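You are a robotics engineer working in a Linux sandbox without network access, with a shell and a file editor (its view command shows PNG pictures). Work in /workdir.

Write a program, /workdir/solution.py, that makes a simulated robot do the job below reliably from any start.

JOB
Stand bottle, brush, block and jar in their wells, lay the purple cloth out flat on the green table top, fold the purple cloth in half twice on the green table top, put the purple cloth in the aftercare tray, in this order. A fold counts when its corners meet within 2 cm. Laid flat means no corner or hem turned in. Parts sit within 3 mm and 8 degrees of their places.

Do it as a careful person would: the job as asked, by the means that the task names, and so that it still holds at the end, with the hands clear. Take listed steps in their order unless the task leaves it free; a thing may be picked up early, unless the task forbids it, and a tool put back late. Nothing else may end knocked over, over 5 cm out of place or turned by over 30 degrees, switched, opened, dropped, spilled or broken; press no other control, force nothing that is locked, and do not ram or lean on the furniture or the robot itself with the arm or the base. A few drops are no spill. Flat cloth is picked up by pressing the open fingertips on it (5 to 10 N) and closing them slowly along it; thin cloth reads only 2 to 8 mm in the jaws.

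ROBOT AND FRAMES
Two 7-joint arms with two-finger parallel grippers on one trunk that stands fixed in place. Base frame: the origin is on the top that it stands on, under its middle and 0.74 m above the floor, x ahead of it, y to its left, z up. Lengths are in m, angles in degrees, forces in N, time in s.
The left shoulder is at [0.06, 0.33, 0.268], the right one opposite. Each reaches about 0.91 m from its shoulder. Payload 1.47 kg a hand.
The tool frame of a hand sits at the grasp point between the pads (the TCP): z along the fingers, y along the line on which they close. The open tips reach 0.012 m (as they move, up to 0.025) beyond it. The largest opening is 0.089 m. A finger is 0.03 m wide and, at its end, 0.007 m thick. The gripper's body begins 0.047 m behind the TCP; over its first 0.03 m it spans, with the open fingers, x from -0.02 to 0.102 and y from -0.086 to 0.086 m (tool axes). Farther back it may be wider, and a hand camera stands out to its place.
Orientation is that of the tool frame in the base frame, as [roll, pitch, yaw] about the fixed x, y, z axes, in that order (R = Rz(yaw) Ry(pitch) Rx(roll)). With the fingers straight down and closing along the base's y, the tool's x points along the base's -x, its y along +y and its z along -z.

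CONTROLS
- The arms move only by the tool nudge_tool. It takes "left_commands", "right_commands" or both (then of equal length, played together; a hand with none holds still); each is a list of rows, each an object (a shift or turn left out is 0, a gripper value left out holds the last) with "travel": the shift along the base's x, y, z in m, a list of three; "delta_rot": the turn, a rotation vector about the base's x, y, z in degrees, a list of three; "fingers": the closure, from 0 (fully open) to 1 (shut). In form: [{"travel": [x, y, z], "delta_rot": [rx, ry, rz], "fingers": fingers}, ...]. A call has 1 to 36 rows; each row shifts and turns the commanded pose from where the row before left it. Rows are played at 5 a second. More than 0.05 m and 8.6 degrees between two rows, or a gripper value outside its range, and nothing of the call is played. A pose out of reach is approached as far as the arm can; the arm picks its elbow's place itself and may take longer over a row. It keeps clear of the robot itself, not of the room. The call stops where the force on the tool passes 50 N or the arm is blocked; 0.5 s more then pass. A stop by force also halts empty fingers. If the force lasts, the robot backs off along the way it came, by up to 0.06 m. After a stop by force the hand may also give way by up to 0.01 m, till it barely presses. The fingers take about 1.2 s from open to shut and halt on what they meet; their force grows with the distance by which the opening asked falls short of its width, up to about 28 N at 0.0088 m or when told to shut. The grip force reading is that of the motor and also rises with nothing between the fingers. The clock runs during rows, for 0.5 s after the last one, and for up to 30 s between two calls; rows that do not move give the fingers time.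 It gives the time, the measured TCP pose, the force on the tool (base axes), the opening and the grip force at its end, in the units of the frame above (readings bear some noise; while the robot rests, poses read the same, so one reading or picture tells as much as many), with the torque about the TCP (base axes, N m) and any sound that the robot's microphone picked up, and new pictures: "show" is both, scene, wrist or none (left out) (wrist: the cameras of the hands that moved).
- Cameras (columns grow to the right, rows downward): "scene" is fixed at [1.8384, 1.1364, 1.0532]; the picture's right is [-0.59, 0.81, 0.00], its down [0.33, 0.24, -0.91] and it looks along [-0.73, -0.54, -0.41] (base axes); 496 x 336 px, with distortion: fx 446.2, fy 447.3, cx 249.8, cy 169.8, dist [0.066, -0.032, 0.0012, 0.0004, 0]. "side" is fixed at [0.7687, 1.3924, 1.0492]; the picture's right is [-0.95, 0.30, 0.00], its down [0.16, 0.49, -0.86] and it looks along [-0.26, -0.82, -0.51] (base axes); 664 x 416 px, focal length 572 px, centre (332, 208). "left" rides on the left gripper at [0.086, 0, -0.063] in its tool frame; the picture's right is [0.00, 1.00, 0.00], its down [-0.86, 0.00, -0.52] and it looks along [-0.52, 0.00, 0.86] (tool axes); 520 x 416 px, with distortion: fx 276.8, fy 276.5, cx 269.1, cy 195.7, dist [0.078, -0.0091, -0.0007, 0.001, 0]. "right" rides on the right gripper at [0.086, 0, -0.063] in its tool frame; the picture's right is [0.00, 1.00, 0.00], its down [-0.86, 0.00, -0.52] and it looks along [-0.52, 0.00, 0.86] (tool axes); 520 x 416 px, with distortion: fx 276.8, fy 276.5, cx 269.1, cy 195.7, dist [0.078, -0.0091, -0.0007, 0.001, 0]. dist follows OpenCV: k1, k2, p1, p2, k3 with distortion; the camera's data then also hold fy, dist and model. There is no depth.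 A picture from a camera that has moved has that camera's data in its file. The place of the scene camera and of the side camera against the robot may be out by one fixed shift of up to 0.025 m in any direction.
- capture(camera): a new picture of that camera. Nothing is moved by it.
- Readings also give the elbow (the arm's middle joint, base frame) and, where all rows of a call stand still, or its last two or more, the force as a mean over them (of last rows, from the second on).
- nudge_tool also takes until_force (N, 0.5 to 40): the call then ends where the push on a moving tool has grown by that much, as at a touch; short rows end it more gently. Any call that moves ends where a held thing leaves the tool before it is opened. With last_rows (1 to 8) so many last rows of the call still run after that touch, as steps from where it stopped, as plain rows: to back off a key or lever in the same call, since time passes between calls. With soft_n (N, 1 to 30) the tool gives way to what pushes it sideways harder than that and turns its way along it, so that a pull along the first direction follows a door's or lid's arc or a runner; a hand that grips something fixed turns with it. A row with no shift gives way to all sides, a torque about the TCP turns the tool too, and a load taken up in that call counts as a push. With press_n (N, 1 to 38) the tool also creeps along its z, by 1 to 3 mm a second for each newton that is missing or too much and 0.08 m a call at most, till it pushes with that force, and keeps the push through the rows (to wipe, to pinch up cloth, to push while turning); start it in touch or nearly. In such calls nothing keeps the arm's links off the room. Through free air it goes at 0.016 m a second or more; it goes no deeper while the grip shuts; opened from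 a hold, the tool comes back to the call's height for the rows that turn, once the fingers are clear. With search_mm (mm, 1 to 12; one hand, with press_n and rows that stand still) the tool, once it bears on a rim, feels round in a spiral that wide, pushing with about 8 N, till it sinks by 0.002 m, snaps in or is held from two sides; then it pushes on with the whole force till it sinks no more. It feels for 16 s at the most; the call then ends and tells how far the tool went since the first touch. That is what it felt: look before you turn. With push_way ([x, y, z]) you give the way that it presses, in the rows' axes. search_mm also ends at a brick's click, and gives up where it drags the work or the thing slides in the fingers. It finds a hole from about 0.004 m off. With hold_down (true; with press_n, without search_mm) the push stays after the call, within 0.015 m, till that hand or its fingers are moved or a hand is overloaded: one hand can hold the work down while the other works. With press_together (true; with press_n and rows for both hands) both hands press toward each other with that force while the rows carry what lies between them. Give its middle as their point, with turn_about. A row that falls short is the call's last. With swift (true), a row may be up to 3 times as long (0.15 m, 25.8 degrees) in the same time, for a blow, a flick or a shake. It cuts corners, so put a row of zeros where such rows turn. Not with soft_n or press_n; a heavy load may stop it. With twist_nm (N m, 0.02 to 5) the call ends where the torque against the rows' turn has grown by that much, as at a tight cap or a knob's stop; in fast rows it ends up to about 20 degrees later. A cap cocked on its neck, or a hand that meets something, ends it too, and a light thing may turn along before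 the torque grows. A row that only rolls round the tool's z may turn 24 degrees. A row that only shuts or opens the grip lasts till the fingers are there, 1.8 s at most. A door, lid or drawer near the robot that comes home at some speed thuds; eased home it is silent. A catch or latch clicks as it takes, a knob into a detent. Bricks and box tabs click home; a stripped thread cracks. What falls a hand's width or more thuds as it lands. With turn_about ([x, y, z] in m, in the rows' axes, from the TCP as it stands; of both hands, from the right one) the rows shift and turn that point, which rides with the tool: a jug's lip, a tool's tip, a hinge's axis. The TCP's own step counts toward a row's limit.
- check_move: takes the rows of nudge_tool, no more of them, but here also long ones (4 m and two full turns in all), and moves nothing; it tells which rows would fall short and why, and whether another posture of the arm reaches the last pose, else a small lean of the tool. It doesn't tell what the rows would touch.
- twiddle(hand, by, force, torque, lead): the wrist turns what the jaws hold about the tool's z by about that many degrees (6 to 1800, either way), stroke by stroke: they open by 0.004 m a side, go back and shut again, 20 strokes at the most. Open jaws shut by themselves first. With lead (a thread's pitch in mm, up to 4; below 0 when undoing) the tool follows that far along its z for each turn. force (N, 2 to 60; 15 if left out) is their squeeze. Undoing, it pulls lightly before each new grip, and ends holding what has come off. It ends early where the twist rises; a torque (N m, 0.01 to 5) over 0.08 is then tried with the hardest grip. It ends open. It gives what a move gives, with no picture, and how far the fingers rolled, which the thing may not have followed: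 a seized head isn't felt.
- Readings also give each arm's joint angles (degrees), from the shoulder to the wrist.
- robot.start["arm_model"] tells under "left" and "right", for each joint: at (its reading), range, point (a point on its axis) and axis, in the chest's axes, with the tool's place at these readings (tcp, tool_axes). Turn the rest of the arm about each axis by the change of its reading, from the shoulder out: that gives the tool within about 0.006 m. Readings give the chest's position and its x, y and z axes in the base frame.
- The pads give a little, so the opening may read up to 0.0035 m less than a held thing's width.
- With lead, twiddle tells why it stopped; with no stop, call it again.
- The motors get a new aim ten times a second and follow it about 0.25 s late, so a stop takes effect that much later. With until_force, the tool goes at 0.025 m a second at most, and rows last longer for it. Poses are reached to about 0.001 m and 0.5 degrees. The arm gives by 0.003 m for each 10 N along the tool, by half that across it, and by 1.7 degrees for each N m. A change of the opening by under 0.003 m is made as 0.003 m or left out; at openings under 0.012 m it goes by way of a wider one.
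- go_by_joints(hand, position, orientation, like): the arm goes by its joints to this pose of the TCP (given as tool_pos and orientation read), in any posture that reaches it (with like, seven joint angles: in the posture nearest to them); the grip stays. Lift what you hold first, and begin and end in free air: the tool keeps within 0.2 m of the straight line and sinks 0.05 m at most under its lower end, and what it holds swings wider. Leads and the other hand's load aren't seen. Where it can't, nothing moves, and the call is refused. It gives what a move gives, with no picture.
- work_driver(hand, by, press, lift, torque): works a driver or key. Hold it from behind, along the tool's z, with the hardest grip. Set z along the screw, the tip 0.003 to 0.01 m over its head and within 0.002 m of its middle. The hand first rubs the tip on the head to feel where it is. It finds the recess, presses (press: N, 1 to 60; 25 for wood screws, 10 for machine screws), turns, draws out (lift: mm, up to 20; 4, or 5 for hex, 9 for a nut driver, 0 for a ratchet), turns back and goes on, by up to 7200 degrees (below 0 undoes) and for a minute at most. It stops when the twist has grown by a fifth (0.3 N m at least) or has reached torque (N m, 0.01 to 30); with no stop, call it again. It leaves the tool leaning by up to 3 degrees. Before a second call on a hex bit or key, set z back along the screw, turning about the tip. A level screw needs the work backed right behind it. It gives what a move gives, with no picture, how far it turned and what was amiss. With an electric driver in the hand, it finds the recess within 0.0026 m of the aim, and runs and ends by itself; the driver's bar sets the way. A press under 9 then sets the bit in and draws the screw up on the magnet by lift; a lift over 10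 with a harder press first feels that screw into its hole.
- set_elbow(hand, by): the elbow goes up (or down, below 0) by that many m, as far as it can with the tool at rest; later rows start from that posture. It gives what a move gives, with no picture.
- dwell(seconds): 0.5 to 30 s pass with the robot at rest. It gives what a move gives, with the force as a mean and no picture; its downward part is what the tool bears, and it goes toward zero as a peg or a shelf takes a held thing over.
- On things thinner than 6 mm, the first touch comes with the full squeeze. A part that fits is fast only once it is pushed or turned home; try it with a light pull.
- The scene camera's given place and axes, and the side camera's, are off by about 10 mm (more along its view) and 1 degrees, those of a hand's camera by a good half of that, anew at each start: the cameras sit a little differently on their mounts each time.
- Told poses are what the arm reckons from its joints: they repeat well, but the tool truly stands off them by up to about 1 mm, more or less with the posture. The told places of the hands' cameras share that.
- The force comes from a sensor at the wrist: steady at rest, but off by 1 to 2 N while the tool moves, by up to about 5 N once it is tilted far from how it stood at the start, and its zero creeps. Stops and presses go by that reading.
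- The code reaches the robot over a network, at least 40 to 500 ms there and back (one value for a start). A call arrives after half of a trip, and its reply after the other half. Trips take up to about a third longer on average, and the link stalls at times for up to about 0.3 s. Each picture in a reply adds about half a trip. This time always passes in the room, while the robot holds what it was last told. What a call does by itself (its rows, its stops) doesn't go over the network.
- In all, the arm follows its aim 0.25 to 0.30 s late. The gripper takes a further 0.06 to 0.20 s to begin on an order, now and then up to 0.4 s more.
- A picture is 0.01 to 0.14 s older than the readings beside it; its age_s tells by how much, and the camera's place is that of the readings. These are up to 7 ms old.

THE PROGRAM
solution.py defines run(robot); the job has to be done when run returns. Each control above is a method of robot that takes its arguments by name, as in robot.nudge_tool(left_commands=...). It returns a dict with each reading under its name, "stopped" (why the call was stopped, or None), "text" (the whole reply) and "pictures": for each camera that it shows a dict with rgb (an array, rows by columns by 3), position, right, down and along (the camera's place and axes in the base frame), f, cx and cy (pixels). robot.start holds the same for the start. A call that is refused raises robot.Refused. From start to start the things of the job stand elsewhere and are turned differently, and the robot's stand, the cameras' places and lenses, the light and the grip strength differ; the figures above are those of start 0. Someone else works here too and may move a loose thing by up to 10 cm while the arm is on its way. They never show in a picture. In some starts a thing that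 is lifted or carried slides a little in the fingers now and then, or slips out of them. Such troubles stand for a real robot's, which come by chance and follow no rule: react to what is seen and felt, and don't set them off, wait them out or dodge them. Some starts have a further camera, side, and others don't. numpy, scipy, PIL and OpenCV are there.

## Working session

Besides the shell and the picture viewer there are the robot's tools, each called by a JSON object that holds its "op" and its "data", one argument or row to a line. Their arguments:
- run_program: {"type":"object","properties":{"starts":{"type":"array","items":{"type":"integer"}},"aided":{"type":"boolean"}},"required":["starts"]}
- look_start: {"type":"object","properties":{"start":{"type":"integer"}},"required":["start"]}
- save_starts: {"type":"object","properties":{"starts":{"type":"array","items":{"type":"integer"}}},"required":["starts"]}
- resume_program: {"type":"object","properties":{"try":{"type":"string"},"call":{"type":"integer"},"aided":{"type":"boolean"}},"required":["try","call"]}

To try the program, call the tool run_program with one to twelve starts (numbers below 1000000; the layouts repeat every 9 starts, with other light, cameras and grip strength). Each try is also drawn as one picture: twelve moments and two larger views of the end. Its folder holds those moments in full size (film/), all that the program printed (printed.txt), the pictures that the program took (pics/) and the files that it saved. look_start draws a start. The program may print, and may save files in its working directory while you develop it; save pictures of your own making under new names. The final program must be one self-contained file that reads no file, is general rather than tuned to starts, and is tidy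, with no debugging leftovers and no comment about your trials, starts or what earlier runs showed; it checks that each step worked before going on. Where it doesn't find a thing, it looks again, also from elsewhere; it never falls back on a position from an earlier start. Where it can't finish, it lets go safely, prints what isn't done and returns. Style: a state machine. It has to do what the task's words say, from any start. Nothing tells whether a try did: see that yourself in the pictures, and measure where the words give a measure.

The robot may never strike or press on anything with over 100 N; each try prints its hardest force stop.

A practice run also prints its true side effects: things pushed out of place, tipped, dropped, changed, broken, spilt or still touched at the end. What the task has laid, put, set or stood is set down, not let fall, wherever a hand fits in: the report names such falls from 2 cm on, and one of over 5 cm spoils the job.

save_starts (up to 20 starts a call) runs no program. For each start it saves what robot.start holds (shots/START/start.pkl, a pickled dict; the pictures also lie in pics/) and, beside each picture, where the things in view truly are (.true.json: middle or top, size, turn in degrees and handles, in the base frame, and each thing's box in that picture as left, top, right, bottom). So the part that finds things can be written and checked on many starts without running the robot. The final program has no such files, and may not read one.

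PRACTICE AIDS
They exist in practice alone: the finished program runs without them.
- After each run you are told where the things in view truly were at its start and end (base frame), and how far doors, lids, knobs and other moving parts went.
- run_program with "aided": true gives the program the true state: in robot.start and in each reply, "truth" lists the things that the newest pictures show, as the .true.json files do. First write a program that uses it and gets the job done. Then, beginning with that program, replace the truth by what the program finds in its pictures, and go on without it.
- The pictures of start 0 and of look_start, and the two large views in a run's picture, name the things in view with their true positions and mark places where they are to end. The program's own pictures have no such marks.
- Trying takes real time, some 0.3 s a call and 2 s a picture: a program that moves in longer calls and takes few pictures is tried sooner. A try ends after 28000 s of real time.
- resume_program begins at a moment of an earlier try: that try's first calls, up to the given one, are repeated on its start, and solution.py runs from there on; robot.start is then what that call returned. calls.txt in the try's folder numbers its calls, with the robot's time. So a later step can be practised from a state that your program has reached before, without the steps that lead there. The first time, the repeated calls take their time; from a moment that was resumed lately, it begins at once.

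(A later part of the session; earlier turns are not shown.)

```bash
cd /workdir && cat src/a_head.py src/m_job.py | head -c 29500
```

```text
"""Stand four parts in their wells, lay the cloth flat, fold it twice and put it in the tray.

The job is a state machine (class Job).  Every state looks with the hand cameras,
acts, and names the next state; a step is left only after a picture has confirmed it.
Lengths are in metres, angles in degrees, positions in the robot's base frame.
"""
import collections
import copy
import enum
import itertools
from dataclasses import dataclass, field, replace

import cv2
import numpy as np
from scipy import ndimage, optimize
from scipy.spatial.transform import Rotation

UP = np.array([0.0, 0.0, 1.0])
HANDS = ("left", "right")

# The fixed room.
TABLE_X = (-0.17, 0.54)
TABLE_Y = (-0.52, 0.375)
BACK_WALL_X = -0.185
SIDE_WALL_Y = -0.53
MAST_RADIUS = 0.07
COLUMN_RADIUS = 0.048

# The gripper.
MAX_OPENING = 0.0888
TIP = 0.0255


class Trouble(Exception):
    """A step did not go as planned; the state machine decides what follows."""


class OutOfReach(Trouble):
    """The hands cannot get at the thing as it lies."""


# What measuring raises when a picture holds too little to measure.
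UNMEASURABLE = (ValueError, IndexError, cv2.error)


# ---------------------------------------------------------------- geometry

def turn(axis, degrees):
    return Rotation.from_rotvec(np.asarray(axis, float) * degrees, degrees=True).as_matrix()


def heading(degrees):
    return np.array([np.cos(np.radians(degrees)), np.sin(np.radians(degrees)), 0.0])


def bearing(vector):
    return float(np.degrees(np.arctan2(vector[1], vector[0])))


def wrap(degrees, period=360.0):
    return (degrees + period / 2) % period - period / 2


def unit(vector):
    return vector / np.maximum(np.linalg.norm(vector, axis=-1, keepdims=True), 1e-12)


def rating(entry):
    return entry[0]


def at_height(point, z):
    return np.array([point[0], point[1], z], float)


def hand_axes(yaw, tilt=0.0):
    """Fingers down.  The camera faces along `yaw`; `tilt` leans the wrist the same way."""
    return turn(UP, yaw) @ turn((0, 1, 0), tilt) @ np.diag([-1.0, 1.0, -1.0])


@dataclass(frozen=True, eq=False)
class Pose:
    p: np.ndarray
    R: np.ndarray

    def shifted(self, by):
        return Pose(self.p + by, self.R)

    def raised(self, dz):
        return self.shifted(dz * UP)

    def nudged(self, by):
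        """Shifted by by[:3] and turned by by[3:], both in its own axes."""
        return self @ Pose(by[:3], turn(by[3:], 1))

    def apply(self, points):
        return np.asarray(points) @ self.R.T + self.p

    def local(self, points):
        return (np.asarray(points) - self.p) @ self.R

    def __matmul__(self, other):
        return Pose(self.apply(other.p), self.R @ other.R)

    def inverse(self):
        return Pose(-self.p @ self.R, self.R.T)

    def turn_to(self, other):
        return Rotation.from_matrix(other.R @ self.R.T).as_rotvec(degrees=True)

    def toward(self, other, share):
        return Pose(self.p + share * (other.p - self.p), turn(self.turn_to(other), share) @ self.R)


def sample_path(poses, step=0.02, step_turn=6.0):
    """The poses after the first on a polyline, at most a step apart."""
    samples = []
    for a, b in zip(poses, poses[1:]):
        size = max(np.linalg.norm(b.p - a.p) / step, np.linalg.norm(a.turn_to(b)) / step_turn)
        count = max(1, int(np.ceil(size)))
        samples += [a.toward(b, (k + 1) / count) for k in range(count)]
    return samples


@dataclass(frozen=True, eq=False)
class Box:
    """An obstacle: a box with rounded upright edges, standing on the origin of its pose."""
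    pose: Pose
    size: tuple
    rounding: float = 0.0

    def distance(self, points):
        half = np.array(self.size) / 2
        over = np.abs(self.pose.local(points) - half[2] * UP) - half
        flat = over[..., :2] + self.rounding
        side = (np.linalg.norm(np.maximum(flat, 0), axis=-1) + np.minimum(flat.max(-1), 0)
                - self.rounding)
        both = np.stack([side, over[..., 2]], -1)
        return np.linalg.norm(np.maximum(both, 0), axis=-1) + np.minimum(both.max(-1), 0)


# ---------------------------------------------------------------- the job

class State(enum.Enum):
    SURVEY = enum.auto()
    FIND_PARTS = enum.auto()
    REACH_PART = enum.auto()
    GRIP_PART = enum.auto()
    CARRY_PART = enum.auto()
    SEAT_PART = enum.auto()
    CHECK_PART = enum.auto()
    PUT_BACK_PART = enum.auto()
    SET_DOWN_PART = enum.auto()
    FIND_CLOTH = enum.auto()
    MAKE_ROOM = enum.auto()
    DRAW_CLOTH = enum.auto()
    LAY_FLAT = enum.auto()
    PULL_BACK = enum.auto()
    FOLD_ONCE = enum.auto()
    FOLD_TWICE = enum.auto()
    STOW_CLOTH = enum.auto()
    CHECK_TRAY = enum.auto()
    SHIFT_CLOTH = enum.auto()
    LET_GO = enum.auto()
    FINISH = enum.auto()
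    DONE = enum.auto()


CLOTH_STEPS = ("lay the cloth flat", "fold it once", "fold it a second time", "put it in the aftercare tray")
FLAT, STRIP, PACKET, STOWED = range(1, 5)


class Job:
    """The state machine.  Each state's method does its step and returns the next state."""

    MOST_VISITS = {State.FIND_CLOTH: 80, State.DRAW_CLOTH: 12, State.LAY_FLAT: 16, State.PULL_BACK: 16,
                   State.FOLD_ONCE: 6, State.FOLD_TWICE: 8, State.STOW_CLOTH: 6, State.SHIFT_CLOTH: 10}
    MOST_TROUBLES = 7

    def __init__(self, robot):
        self.rig, self.scene = Rig(robot), Scene()
        self.visits, self.troubles = collections.Counter(), collections.Counter()
        self.views, self.failed_picks = [], []
        self.transfer = self.gripped = self.cloth = self.expected = self.shift = None
        self.trailing = np.array([0, 1.0, 0])
        self.steps_done, self.missed_pinches, self.eased = 0, 0, False

    def run(self):
        state = State.SURVEY
        while state is not State.DONE:
            state = self.step(state)

    def step(self, state):
        self.visits[state] += 1
        if self.visits[state] > self.MOST_VISITS.get(state, 30):
            return State.FINISH
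        try:
            return getattr(self, state.name.lower())()
        except (Trouble, self.rig.robot.Refused, *UNMEASURABLE) as trouble:
            print(f"{state.name}: {trouble}")
            return self.after_trouble(state)

    def after_trouble(self, state):
        self.troubles[state, self.part] += 1
        if state is State.FINISH:
            return State.DONE
        if state is State.GRIP_PART:
            self.failed_picks.append(self.transfer.pick)
        if state in (State.CARRY_PART, State.SEAT_PART) and self.holds_part():
            return State.PUT_BACK_PART
        return State.FINISH if self.troubles[state, self.part] > self.MOST_TROUBLES else State.LET_GO

    def let_go(self):
        """Free the hands, then look afresh at what is to be done."""
        self.rig.let_go()
        if not (self.scene.tray and self.scene.board):
            return State.SURVEY
        return State.FIND_PARTS if self.part else State.FIND_CLOTH

    def finish(self):
        """Say what, if anything, is not done, and leave the hands empty and clear."""
        undone = [f"stand the {part.name} in its well" for part in PARTS if part not in self.scene.seated]
        undone += CLOTH_STEPS[self.steps_done:]
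        print("Not done: " + ", ".join(undone) + "." if undone else "The job is done.")
        self.rig.let_go()
        return State.DONE

    @property
    def part(self):
        return next((part for part in PARTS if part not in self.scene.seated), None)

    def holds_part(self):
        return abs(self.rig.opening("right") - self.transfer.width) < 0.005

    # ------------------------------------------------------------ looking round

    def survey(self):
        """Look at the table from several sides, to find the trays and the cameras' true places."""
        rig, scene = self.rig, self.scene
        aside = ((0, 0), (0.03, -0.07), (-0.03, 0.05))[self.troubles[State.SURVEY, self.part] % 3]
        for hand, thing, point in (("left", WoodenTray, (0.32, 0.2)), ("right", Tray, (0.32, -0.27))):
            views = [rig.look_at(hand, np.add(point, aside), 0.42, (0, 30, -30, 60, -60)),
                     rig.look_at(hand, np.add(point, aside), 0.34)]
            pose = calibrate_on(views, thing)
            if not pose:
                raise Trouble(f"the {hand} camera's pictures of the tray do not agree")
            if thing is Tray:
                scene.tray = pose
            else:
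                scene.board = pose
        scene.update_wells(views)
        self.views = views
        return State.FIND_PARTS if scene.find_parts(views) or scene.seated else State.REACH_PART

    def see_tray(self):
        """A picture of the aftercare tray from its far side, where no part hides another."""
        rig, scene = self.rig, self.scene
        for _ in range(3):
            before = scene.tray
            view = rig.look_at("right", before.apply((-0.04, 0, 0)), 0.3, (180, 200, 160), (0, -12, 12),
                               scene.obstacles())
            if not scene.update_tray([view]):
                scene.update_tray([rig.look_at("right", (0.33, -0.3), 0.42)])
            elif np.linalg.norm(scene.tray.p - before.p) < 0.03:
                return view
        raise Trouble("the aftercare tray is not to be seen")

    def find_parts(self):
        """See which parts stand in their wells, and look for the others from more and more places."""
        rig, scene = self.rig, self.scene
        self.views = views = [self.see_tray()]
        scene.update_wells(views)
        missing = [part for part in PARTS if part not in scene.seated]
        for point, height, yaws in (((0.36, -0.2), 0.4, (180, 210, 150)), ((0.33, -0.23), 0.36, (270, 240, 90)),
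                                    ((0.4, -0.08), 0.36, (180, 150, 210)), ((0.25, -0.12), 0.36, (240, 210, 180))):
            if missing:
                views.append(rig.look_at("right", point, height, yaws))
                scene.update_board(views)
                missing = scene.find_parts(views)
        if self.part in missing:
            raise Trouble(f"the {self.part.name} is not to be seen")
        return State.REACH_PART if self.part else State.FIND_CLOTH

    # ------------------------------------------------------------ the parts

    def reach_part(self):
        """Hover over the part and make sure that it still stands there."""
        rig, scene, part = self.rig, self.scene, self.part
        before = scene.loose[part]
        plan = plan_transfer(rig, part, before, part.seat(scene.tray), scene.obstacles(part), self.failed_picks)
        rig.travel("right", plan.hover, [plan.pick, *plan.way, plan.place, plan.place.raised(0.1)],
                   0.08, scene.obstacles(), plan.posture)
        now = scene.find_part([rig.look("right")] + ([] if plan.into_well else self.views), part)
        if not now:
            raise Trouble(f"the {part.name} is not where it was")
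        shift = part.middle(now) - part.middle(before)
        if np.linalg.norm(shift) > 0.005 or abs(now.R[:, 2] @ before.R[:, 2]) < 0.99:
            return State.REACH_PART
        self.transfer = replace(plan, pick=plan.pick.shifted(shift))
        return State.GRIP_PART

    def grip_part(self):
        rig, part, plan = self.rig, self.part, self.transfer
        rig.move({"right": [plan.hover]}, openings={"right": plan.width + 0.016}, rest=2)
        if rig.move({"right": [plan.pick]}, 0.025, rest=1, until_force=6):
            raise Trouble(f"the fingers met something on the way to the {part.name}")
        rig.grip({"right": plan.width - 0.012}, steps=3)
        if not self.holds_part():
            raise Trouble(f"the fingers did not close on the {part.name}")
        if plan.into_well:
            view = self.scene.of_held(rig.look("right"), part)
            held = foot_in_view(view, part, view.tool @ plan.grasp.inverse()).pose
            self.transfer = replace(plan, grasp=held.inverse() @ view.tool)
            self.gripped = pose_in_hand(view, part, self.transfer.grasp.inverse())
        del self.scene.loose[part]
        return State.CARRY_PART

    def carry_part(self):
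        rig, plan = self.rig, self.transfer
        rig.move({"right": plan.way[:1]}, 0.1)
        rig.move({"right": plan.way[1:]}, 0.15, rest=1)
        if rig.move({"right": [plan.place.raised(0.032)]}, 0.025, rest=1, until_force=3):
            rig.withdraw({"right": 0.008 * UP})
        return State.SEAT_PART if plan.into_well else State.SET_DOWN_PART

    def seat_part(self):
        """Line the part up with its well by a picture that shows both, and lower it in."""
        rig, scene, part, plan = self.rig, self.scene, self.part, self.transfer
        if not self.holds_part():
            raise Trouble(f"the {part.name} has slipped out")
        view = rig.look("right")
        held = held_in_view(scene.of_held(view, part), part, plan.grasp, self.gripped)
        if not scene.update_tray([view], [held.apply(part.corners)]):
            raise Trouble("the tray is not where it was")
        seat = scene.well_in_view(view, part, held)
        spin = bearing(held.R[:, 0]) if part.round else bearing(seat.R[:, 0])
        upright = turn(UP, wrap(spin - bearing(held.R[:, 0]), 180) + bearing(held.R[:, 0]))
        place = Pose(seat.p, upright) @ held.inverse() @ view.tool
        place = Pose(place.p + rig.aim["right"].p - view.tool.p, place.R)
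        print('step', place.p - rig.aim['right'].p, rig.aim['right'].turn_to(place))
        rig.move({"right": [place.raised(0.028)]}, 0.05, rest=1)
        rig.move({"right": [place.raised(-0.004)]}, 0.02, until_force=5)
        if rig.pose("right").p[2] > place.p[2] + 0.006:
            rig.play({"right": [{}] * 5}, press_n=6, search_mm=4, push_way=[0, 0, -1])
        if rig.pose("right").p[2] > place.p[2] + 0.012:
            rig.move({"right": [place.raised(0.032)]}, 0.05, rest=2)
            raise Trouble(f"the {part.name} does not go into its well")
        rig.grip({"right": plan.width + 0.008})
        rig.move({"right": [rig.aim["right"].raised(0.07)]}, 0.1, rest=1)
        return State.CHECK_PART

    def check_part(self):
        scene, part = self.scene, self.part
        views = [self.rig.look("right")]
        body = part.seat(scene.tray).apply(part.corners)
        if not (scene.update_tray(views, [body]) and scene.sits_in_well(views, part)):
            return State.FIND_PARTS
        scene.seated.add(part)
        return State.REACH_PART if self.part in scene.loose else State.FIND_PARTS

    def put_back_part(self):
        """Set the held part down where it came from, so that the hand is free to look round."""
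        rig, plan = self.rig, self.transfer
        way = [rig.aim["right"], *plan.way[::-1]]
        nearest = 1 + int(np.argmin([np.linalg.norm(pose.p - way[0].p) for pose in way[1:]]))
        rig.move({"right": way[nearest:]}, 0.1)
        self.transfer = replace(plan, place=plan.pick)
        return State.SET_DOWN_PART

    def set_down_part(self):
        rig, plan = self.rig, self.transfer
        rig.move({"right": [plan.place.raised(-0.006)]}, 0.025, until_force=3)
        rig.grip({"right": plan.width + 0.012}, steps=3)
        rig.withdraw({"right": 0.09 * UP})
        return State.FIND_PARTS

    # ------------------------------------------------------------ the cloth

    def park(self, hand):
        place = np.array([0.4, 0.26 if hand == "left" else -0.41, 0.22])
        if np.linalg.norm(self.rig.aim[hand].p - place) > 0.02:
            self.rig.travel(hand, Pose(place, hand_axes(180)), obstacles=self.scene.obstacles())

    def see_cloth(self, z=0.002):
        """Get the whole cloth into one picture, looking where it should be and then elsewhere."""
        rig, scene = self.rig, self.scene
        places = [scene.board.p if self.expected is None else self.expected, (0.36, -0.13), (0.34, 0.2), (0.33, -0.3)]
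        for attempt in range(7):
            if not places:
                break
            place = places.pop(0)
            hand, other = HANDS if place[1] > 0.05 else HANDS[::-1]
            self.park(other)
            view = rig.look_at(hand, (np.clip(place[0], 0.3, 0.42), place[1]), 0.39 + 0.015 * attempt,
                               obstacles=scene.obstacles())
            self.cloth = cloth = Patch.seen_in(view, z)
            if cloth and not len(cloth.cut):
                self.expected = cloth.middle
                return view
            if cloth:
                places.insert(0, cloth.middle + 0.025 * unit(cloth.cut.mean(0) - cloth.middle))
        raise Trouble("the cloth is not to be seen")

    def find_cloth(self):
        """See how the cloth lies, and so what is to be done with it next."""
        scene = self.scene
        view = self.see_cloth()
        cloth = self.cloth
        scene.update_edge([view])
        scene.update_board([view])
        if view.camera is self.rig.cameras["right"] and not scene.update_tray([view]):
            self.see_tray()
        print('cloth', cloth.corners[:, :2].round(4).tolist(), cloth.sides, round(cloth.area / CLOTH_SIDE ** 2, 3))
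        if self.steps_done >= PACKET and scene.in_compartment(cloth.middle[None], 0.0):
            return State.CHECK_TRAY
        play = 0.004 * np.clip(1 + self.visits[State.LAY_FLAT], 2, 4)
        if cloth.is_rectangle(*FLAT_SIZE, play) and scene.off_the_trays(cloth.outline):
            self.steps_done = FLAT
            return State.FOLD_ONCE
        if self.steps_done in (FLAT, STRIP) and cloth.is_rectangle(*STRIP_SIZE, 0.015):
            self.steps_done = STRIP
            self.shift = shift_to_edge(cloth, CLOTH_SIDE, scene.edge, scene.free_spot())
            return State.SHIFT_CLOTH if self.shift else State.FOLD_TWICE
        if self.steps_done in (STRIP, PACKET) and cloth.is_rectangle(*PACKET_SIZE, 0.017):
            self.steps_done = PACKET
            self.shift = shift_to_edge(cloth, CLOTH_SIDE / 2, scene.edge, scene.free_spot())
            return State.SHIFT_CLOTH if self.shift else State.STOW_CLOTH
        self.steps_done = 0
        if cloth.middle[1] > 0.05:
            return State.MAKE_ROOM
        if cloth.outline[:, 0].max() > scene.edge - 0.004 and pulling_bars(cloth, cloth.near_side):
            return State.PULL_BACK
        return State.LAY_FLAT if cloth.hems(self.trailing) and self.missed_pinches < 3 else State.DRAW_CLOTH

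    def make_room(self):
        """Where the trays stand too close for the cloth, ease the wooden one aside."""
        rig, scene = self.rig, self.scene
        if self.eased or flat_spot(scene.obstacles(), scene.edge)[1] > 0.012:
            return State.DRAW_CLOTH
        board = Pose(scene.board.p, turn(UP, wrap(bearing(scene.board.R[:, 0]), 180)))
        along, depth = easing_push(board, scene.tray, scene.edge)
        print('push', along, depth)
        R, touch = hand_axes(bearing(board.R[:, 0]) + 180), -WoodenTray.size[1] / 2 - 0.014
        way = [tips_at(board.apply((along, touch + y, z)), R) for y, z in
               ((-0.011, 0.05), (-0.011, 0.005), (depth, 0.005), (depth - 0.012, 0.005), (depth - 0.012, 0.06))]
        self.park("right")
        rig.travel("left", way[0], way[1:], 0.0, scene.obstacles())
        rig.move({"left": way[1:2]}, 0.05, rest=3)
        self.eased = True
        rig.move({"left": way[2:3]}, 0.025, until_force=12)
        rig.move({"left": [rig.aim["left"].shifted(pose.p - way[2].p) for pose in way[3:]]}, 0.08)
        return State.FIND_CLOTH

    def draw_cloth(self):
        """Pinch the middle of the cloth's right edge and draw it out onto the free table."""
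        rig, scene = self.rig, self.scene
        spot = scene.free_spot()
        left = np.array([0, 1.0, 0])
        way = drawing_way(self.cloth, spot, scene)
        self.park("right")
        rig.travel("left", way[0], way[1:], EDGE_PINCH, scene.obstacles())
        rig.pinch(["left"], left)
        rig.move({"left": way[1:]}, 0.1, rest=2)
        rig.stroke(["left"], 0.032, -left, 5, press_n=3)
        rig.withdraw({"left": 0.06 * UP})
        self.expected, self.trailing, self.missed_pinches = spot.p, left, 0
        return State.FIND_CLOTH

    def lay_flat(self):
        """Take the cloth by two corners, let it hang, and sweep it out till that hem hangs over the table's edge.

        The sweep is brisk, so that the lower corners trail and cannot tuck themselves under.
        A cloth that is still bunched up could slide off the edge, and is only swept out on the table.
        """
        rig, scene = self.rig, self.scene
        spot = scene.free_spot()
        plans = laying_plans(self.cloth, self.trailing, 0.008 * self.missed_pinches, spot)
        try:
            paths = rig.bring_both(HEM_PINCH, scene.obstacles(), plans)
        except OutOfReach:
            return State.DRAW_CLOTH
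        inward = unit(sum(path[2].p - path[1].p for path in paths.values()) * (1, 1, 0))
        rig.move({hand: path[1:2] for hand, path in paths.items()}, rest=1)
        self.missed_pinches += 1
        rig.pinch(HANDS, inward)
        self.missed_pinches = 0
        rig.carry({hand: path[2:7] for hand, path in paths.items()})
        spread = self.cloth.area > 0.62 * CLOTH_SIDE ** 2 and all(map(rig.holds, HANDS))
        sweeps = {hand: (path[6:] if spread else shortened(path[6:]))[1:] for hand, path in paths.items()}
        rig.carry(sweeps, 0.5, swift=True)
        rig.stroke(HANDS, 0.05, spot.R[:, 0], 4)
        rig.withdraw(dict.fromkeys(HANDS, (0.01, 0, 0.06)))
        self.expected, self.trailing = spot.apply((0.03, 0, 0)), -spot.R[:, 0]
        return State.FIND_CLOTH

    def pull_back(self):
        """Press on the near corners and slide the cloth back onto the table, which smooths its far hem."""
        rig, scene = self.rig, self.scene
        spot = scene.free_spot()
        plans = (ways_to_hold(pulling_bars(self.cloth, spot, inset)) for inset in (0, 0.006, 0.015, 0.03))
        paths = rig.bring_both(0.003, scene.obstacles(), plans)
        rig.move({hand: path[1:2] for hand, path in paths.items()}, 0.12, rest=1)
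        rig.move({hand: path[2:3] for hand, path in paths.items()}, 0.04, rest=1)
        rig.slide({hand: path[3] for hand, path in paths.items()})
        self.expected = spot.p
        return State.FIND_CLOTH

    def fold_once(self):
        """Lift the flat cloth by its middle line, so that its halves meet, and sweep them out together."""
        rig, scene, corners = self.rig, self.scene, self.cloth.corners
        near, far = corners[[0, 3]].mean(0), corners[[1, 2]].mean(0)
        crease = np.array([scene.edge - 0.012 - CLOTH_SIDE / 2, scene.free_spot().p[1] + 0.105, 0])
        try:
            paths = rig.bring_both(HEM_PINCH, scene.obstacles(), [ways_to_hold(halving_bars(near, far, crease), HANDS)])
        except OutOfReach:
            return State.LAY_FLAT
        rig.move({hand: [path[1].raised(0.07)] for hand, path in paths.items()}, rest=2)
        rig.move({hand: [path[1].shifted(self.centring(hand, near, far))] for hand, path in paths.items()}, 0.1, rest=1)
        rig.pinch(HANDS)
        rig.carry({hand: path[2:5] for hand, path in paths.items()})
        rig.carry({hand: path[5:] for hand, path in paths.items()}, 0.5, swift=True)
        rig.stroke(HANDS, 0.03, np.array([0, 1.0, 0]), 3)
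        rig.withdraw(dict.fromkeys(HANDS, (0, 0.02, 0.05)), 0.06)
        return State.FIND_CLOTH

    def centring(self, hand, near, far):
        """The shift that brings a hand over the cloth's middle line, by a close look at the end that it hovers over."""
        view = self.rig.look(hand)
        share = 0.1 if view.tool.p[0] < (near[0] + far[0]) / 2 else 0.9
        line, cloth = Pose(near + share * (far - near), turn(UP, bearing(far - near))), Patch.seen_in(view)
        offset = cloth.off_middle(line) if cloth else None
        print('centring', hand, line.p, offset)
        return (offset or 0.0) * line.R[:, 1]

    def fold_twice(self):
        """Scoop up the strip's end where it overhangs the table, and turn it over like a page."""
        rig, scene = self.rig, self.scene
        corners, edge = self.from_both_sides()
        length = corners[1] - corners[0]
        moves = {hand: page_turn(hand, near + length + (0, 0.014 * side, 0), near + (0, 0.009 * side - 0.002, 0), edge)
                 for hand, near, side in (("right", corners[0], 1), ("left", corners[3], -1))}
        rig.bring_both(0.003, scene.obstacles(), [[{hand: sum(parts, []) for hand, parts in moves.items()}]])
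        come, shut, arc, away = ({hand: parts[k] for hand, parts in moves.items()} for k in range(4))
        rig.scoop(come, shut)
        rig.carry(arc)
        if not all(map(rig.holds, HANDS)):
            self.steps_done = 0
        rig.stroke(HANDS, 0.05, np.array([-1.0, 0, 0]), 5)
        rig.move({hand: path[1:] for hand, path in away.items()}, 0.08)
        return State.FIND_CLOTH

    def from_both_sides(self):
        """The cloth's corners and the table's edge; a look from the opposite side cancels the camera's error."""
        rig, scene, corners, edge = self.rig, self.scene, self.cloth.corners, self.scene.edge
        yaws = bearing(rig.aim["right"].R[:, 0]) + np.array([0, 25, -25])
        view = rig.look_at("right", self.cloth.middle, 0.39, yaws, obstacles=scene.obstacles())
        other = Patch.seen_in(view)
        print('other', other and (other.corners - corners)[:, :2].round(4).tolist())
        if not other or np.abs(other.corners - corners).max() > 0.015:
            return corners, edge
        scene.update_edge([view])
        print('cloth', ((corners + other.corners) / 2)[:, :2].round(4).tolist(), 'mean')
        print('edge', 1, 99, (edge + scene.edge) / 2)
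        return (corners + other.corners) / 2, (edge + scene.edge) / 2

    def stow_cloth(self):
        """Scoop up the packet by its crease and lay it into the tray's compartment."""
        rig, scene = self.rig, self.scene
        come, shut, way, away = stowing_way(self.cloth, scene.edge, scene.tray)
        rig.travel("right", come[0], come[1:] + shut + way + away, MAX_OPENING, scene.obstacles())
        rig.scoop({"right": come}, {"right": shut})
        rig.carry({"right": way}, 0.06)
        rig.stroke(["right"], 0.02, -scene.tray.R[:, 1], 3)
        rig.withdraw({"right": 0.1 * UP}, 0.06)
        self.expected = scene.tray.apply((Tray.compartment_x, 0, 0))
        return State.CHECK_TRAY

    def check_tray(self):
        """See that the folded cloth lies within its compartment, and the parts still in their wells."""
        scene = self.scene
        scene.update_wells([self.see_tray()])
        self.see_cloth(Tray.floor + 0.004)
        cloth = self.cloth
        print('cloth', cloth.corners[:, :2].round(4).tolist(), cloth.sides, round(cloth.area / CLOTH_SIDE ** 2, 3))
        if not scene.in_compartment(cloth.middle[None], 0.0):
            return State.FIND_CLOTH
        if not cloth.is_rectangle(*PACKET_SIZE, 0.025):
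            self.steps_done = STRIP
            return State.FINISH
        if not scene.in_compartment(cloth.outline, 0.004):
            goal = scene.tray.apply((Tray.compartment_x, 0, 0))
            lead = 0.02 * unit(goal - cloth.middle)
            self.shift = [Pose(point + lead, scene.tray.R) for point in (cloth.middle, goal)]
            return State.SHIFT_CLOTH
        self.steps_done = STOWED
        return State.FIND_PARTS if self.part else State.FINISH

    def shift_cloth(self):
        """Press spread fingertips on the folded cloth, and slide it to where it is wanted."""
        rig, obstacles, opening = self.rig, self.scene.obstacles(), 0.07
        start, goal = self.shift
        stages = (start.raised(0.06), start.raised(0.02), goal.raised(0.005))
        ways = [[tips_at(pose.p, pose.R @ hand_axes(yaw)) for pose in stages] for yaw in (180, 0, 270, 90)]
        way = max(ways, key=lambda way: min(hand_clearance(way, opening, obstacles), 0.01))
        self.park("left")
        rig.travel("right", way[0], way[1:], opening, obstacles)
        rig.move({"right": way[1:2]}, 0.05, rest=1)
        rig.slide({"right": way[2]})
        self.expected = self.cloth.middle + goal.p - start.p
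        return State.FIND_CLOTH


def run(robot):
    Job(robot).run()
```

```bash
cd /workdir && python3 dev/top.py 137_start73450:16 && python3 -c "
import cv2,numpy as np;i=cv2.imread('tmp/m.png');w=i.shape[1]//2;i=np.vstack([i[:,:w],i[:,w:]]);cv2.imwrite('tmp/m1.png',cv2.resize(i,None,fx=.65,fy=.65,interpolation=cv2.INTER_AREA))" && python3 dev/top.py $(for s in 20471 31888 47025 58313 60206 81942 92677 104239 215566 333341 478903; do echo 137_start$s:8; done) && python3 -c "
import cv2;i=cv2.imread('tmp/m.png');cv2.imwrite('tmp/m2.png',cv2.resize(i,None,fx=.45,fy=.45,interpolation=cv2.INTER_AREA))"; head -5 runs/137_start215566/calls.txt | cut -c1-200
```

```text
1 3.1 s nudge_tool
2 3.6 s capture
3 8.2 s go_by_joints
4 10.9 s go_by_joints
5 12.6 s nudge_tool
```

View /workdir/tmp/m1.png

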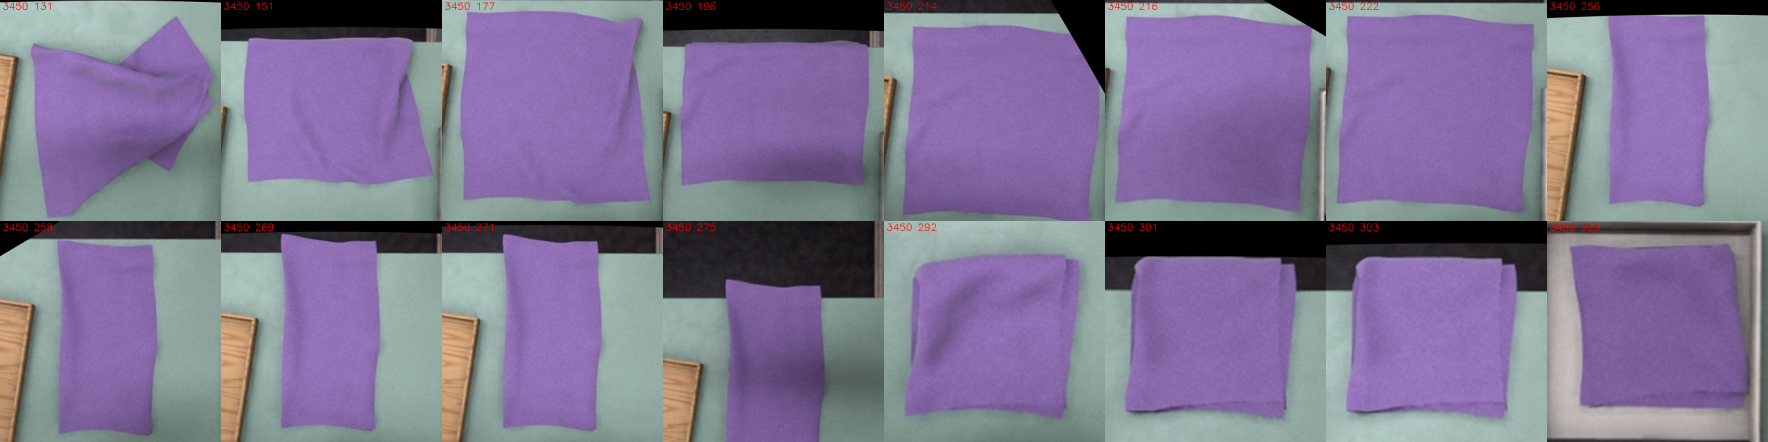

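View /workdir/tmp/m2.png

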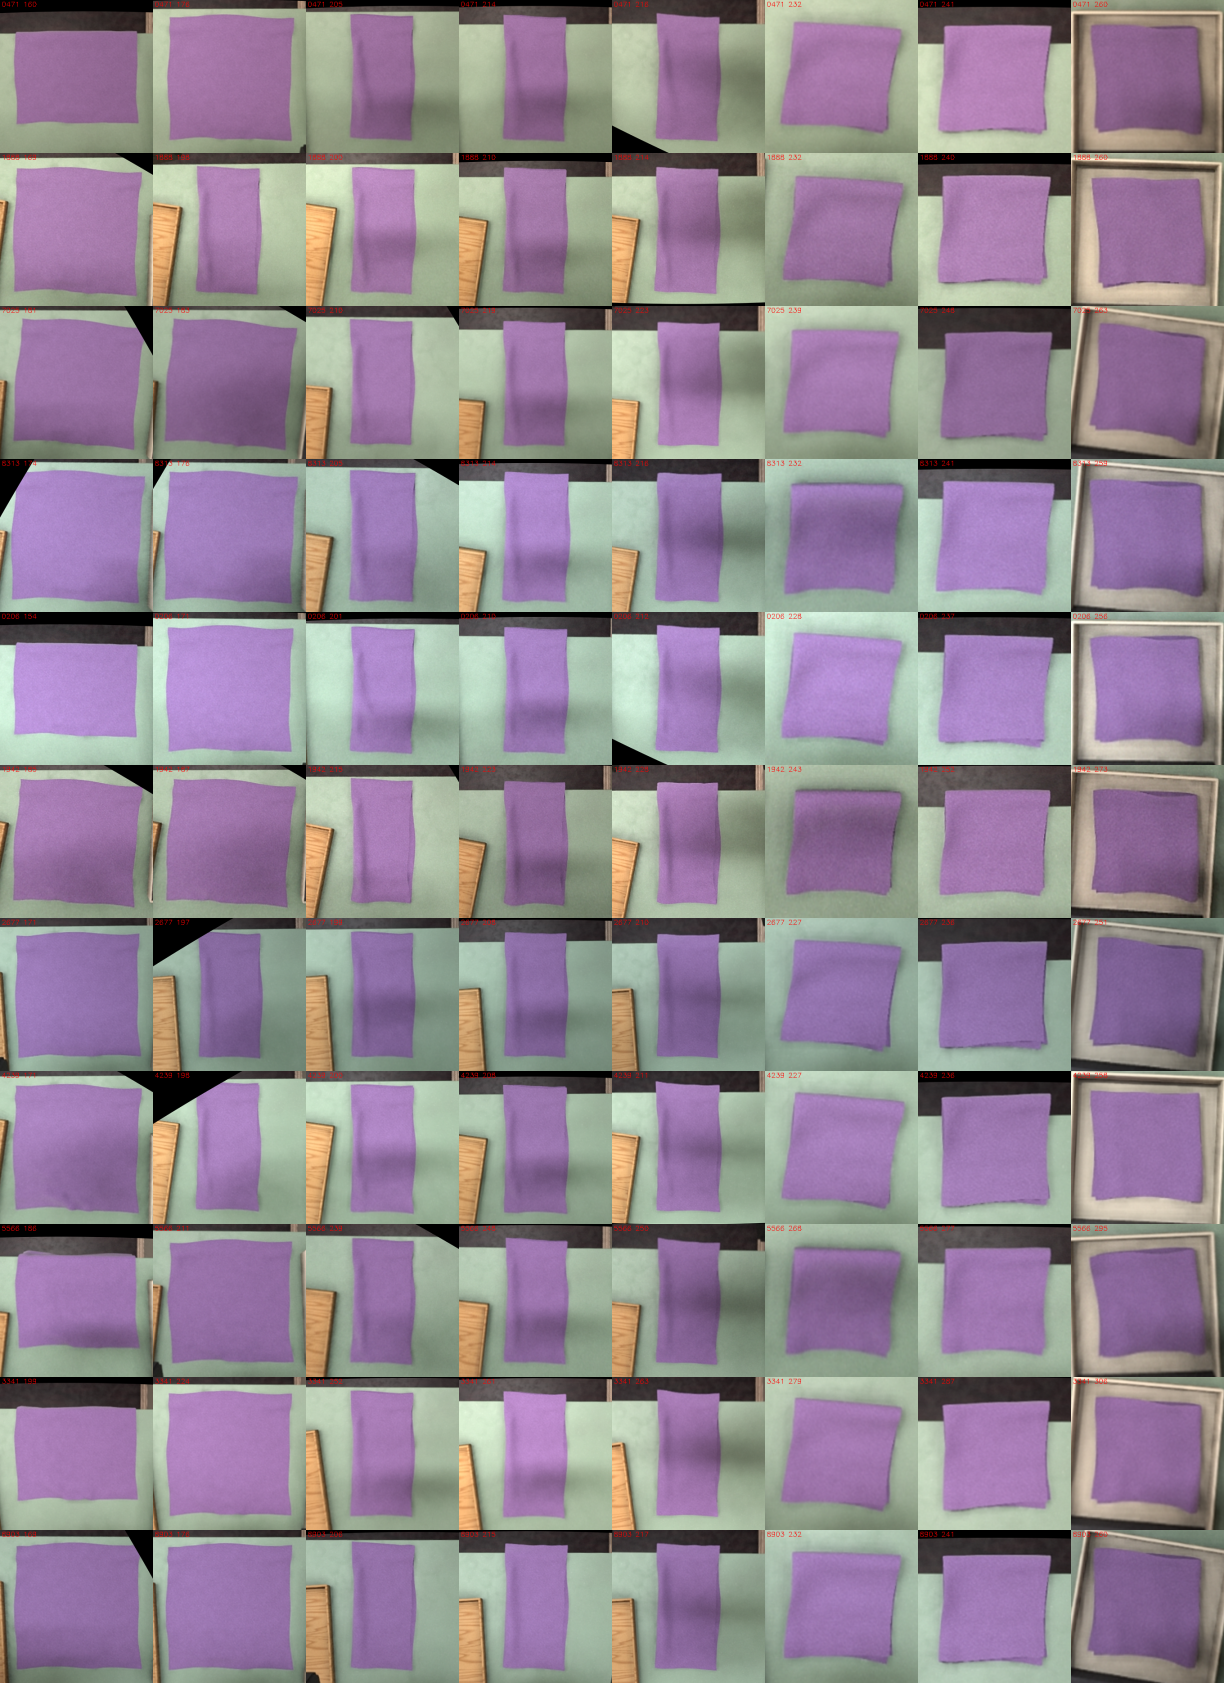

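```bash
cd /workdir && cat > dev/strip.py <<'E'
import sys,glob,cv2,numpy as np
run,a,b=sys.argv[1],int(sys.argv[2]),int(sys.argv[3]);ims=[]
for f in sorted(glob.glob('/workdir/runs/%s/pics/*_right.png'%run)):
    n=int(f.split('/')[-1][:3])
    if a<=n<=b:
        t=cv2.resize(cv2.imread(f),(300,240),interpolation=cv2.INTER_AREA);cv2.putText(t,str(n),(3,14),0,0.5,(0,0,255),1);ims.append(t)
while len(ims)%6: ims.append(0*ims[0])
cv2.imwrite('/workdir/tmp/'+sys.argv[4],np.vstack([np.hstack(ims[i:i+6]) for i in range(0,len(ims),6)]))
E
python3 dev/strip.py 137_start215566 70 140 m1.png; python3 dev/strip.py 137_start333341 10 165 m2.png
```

```text
(no output)
```

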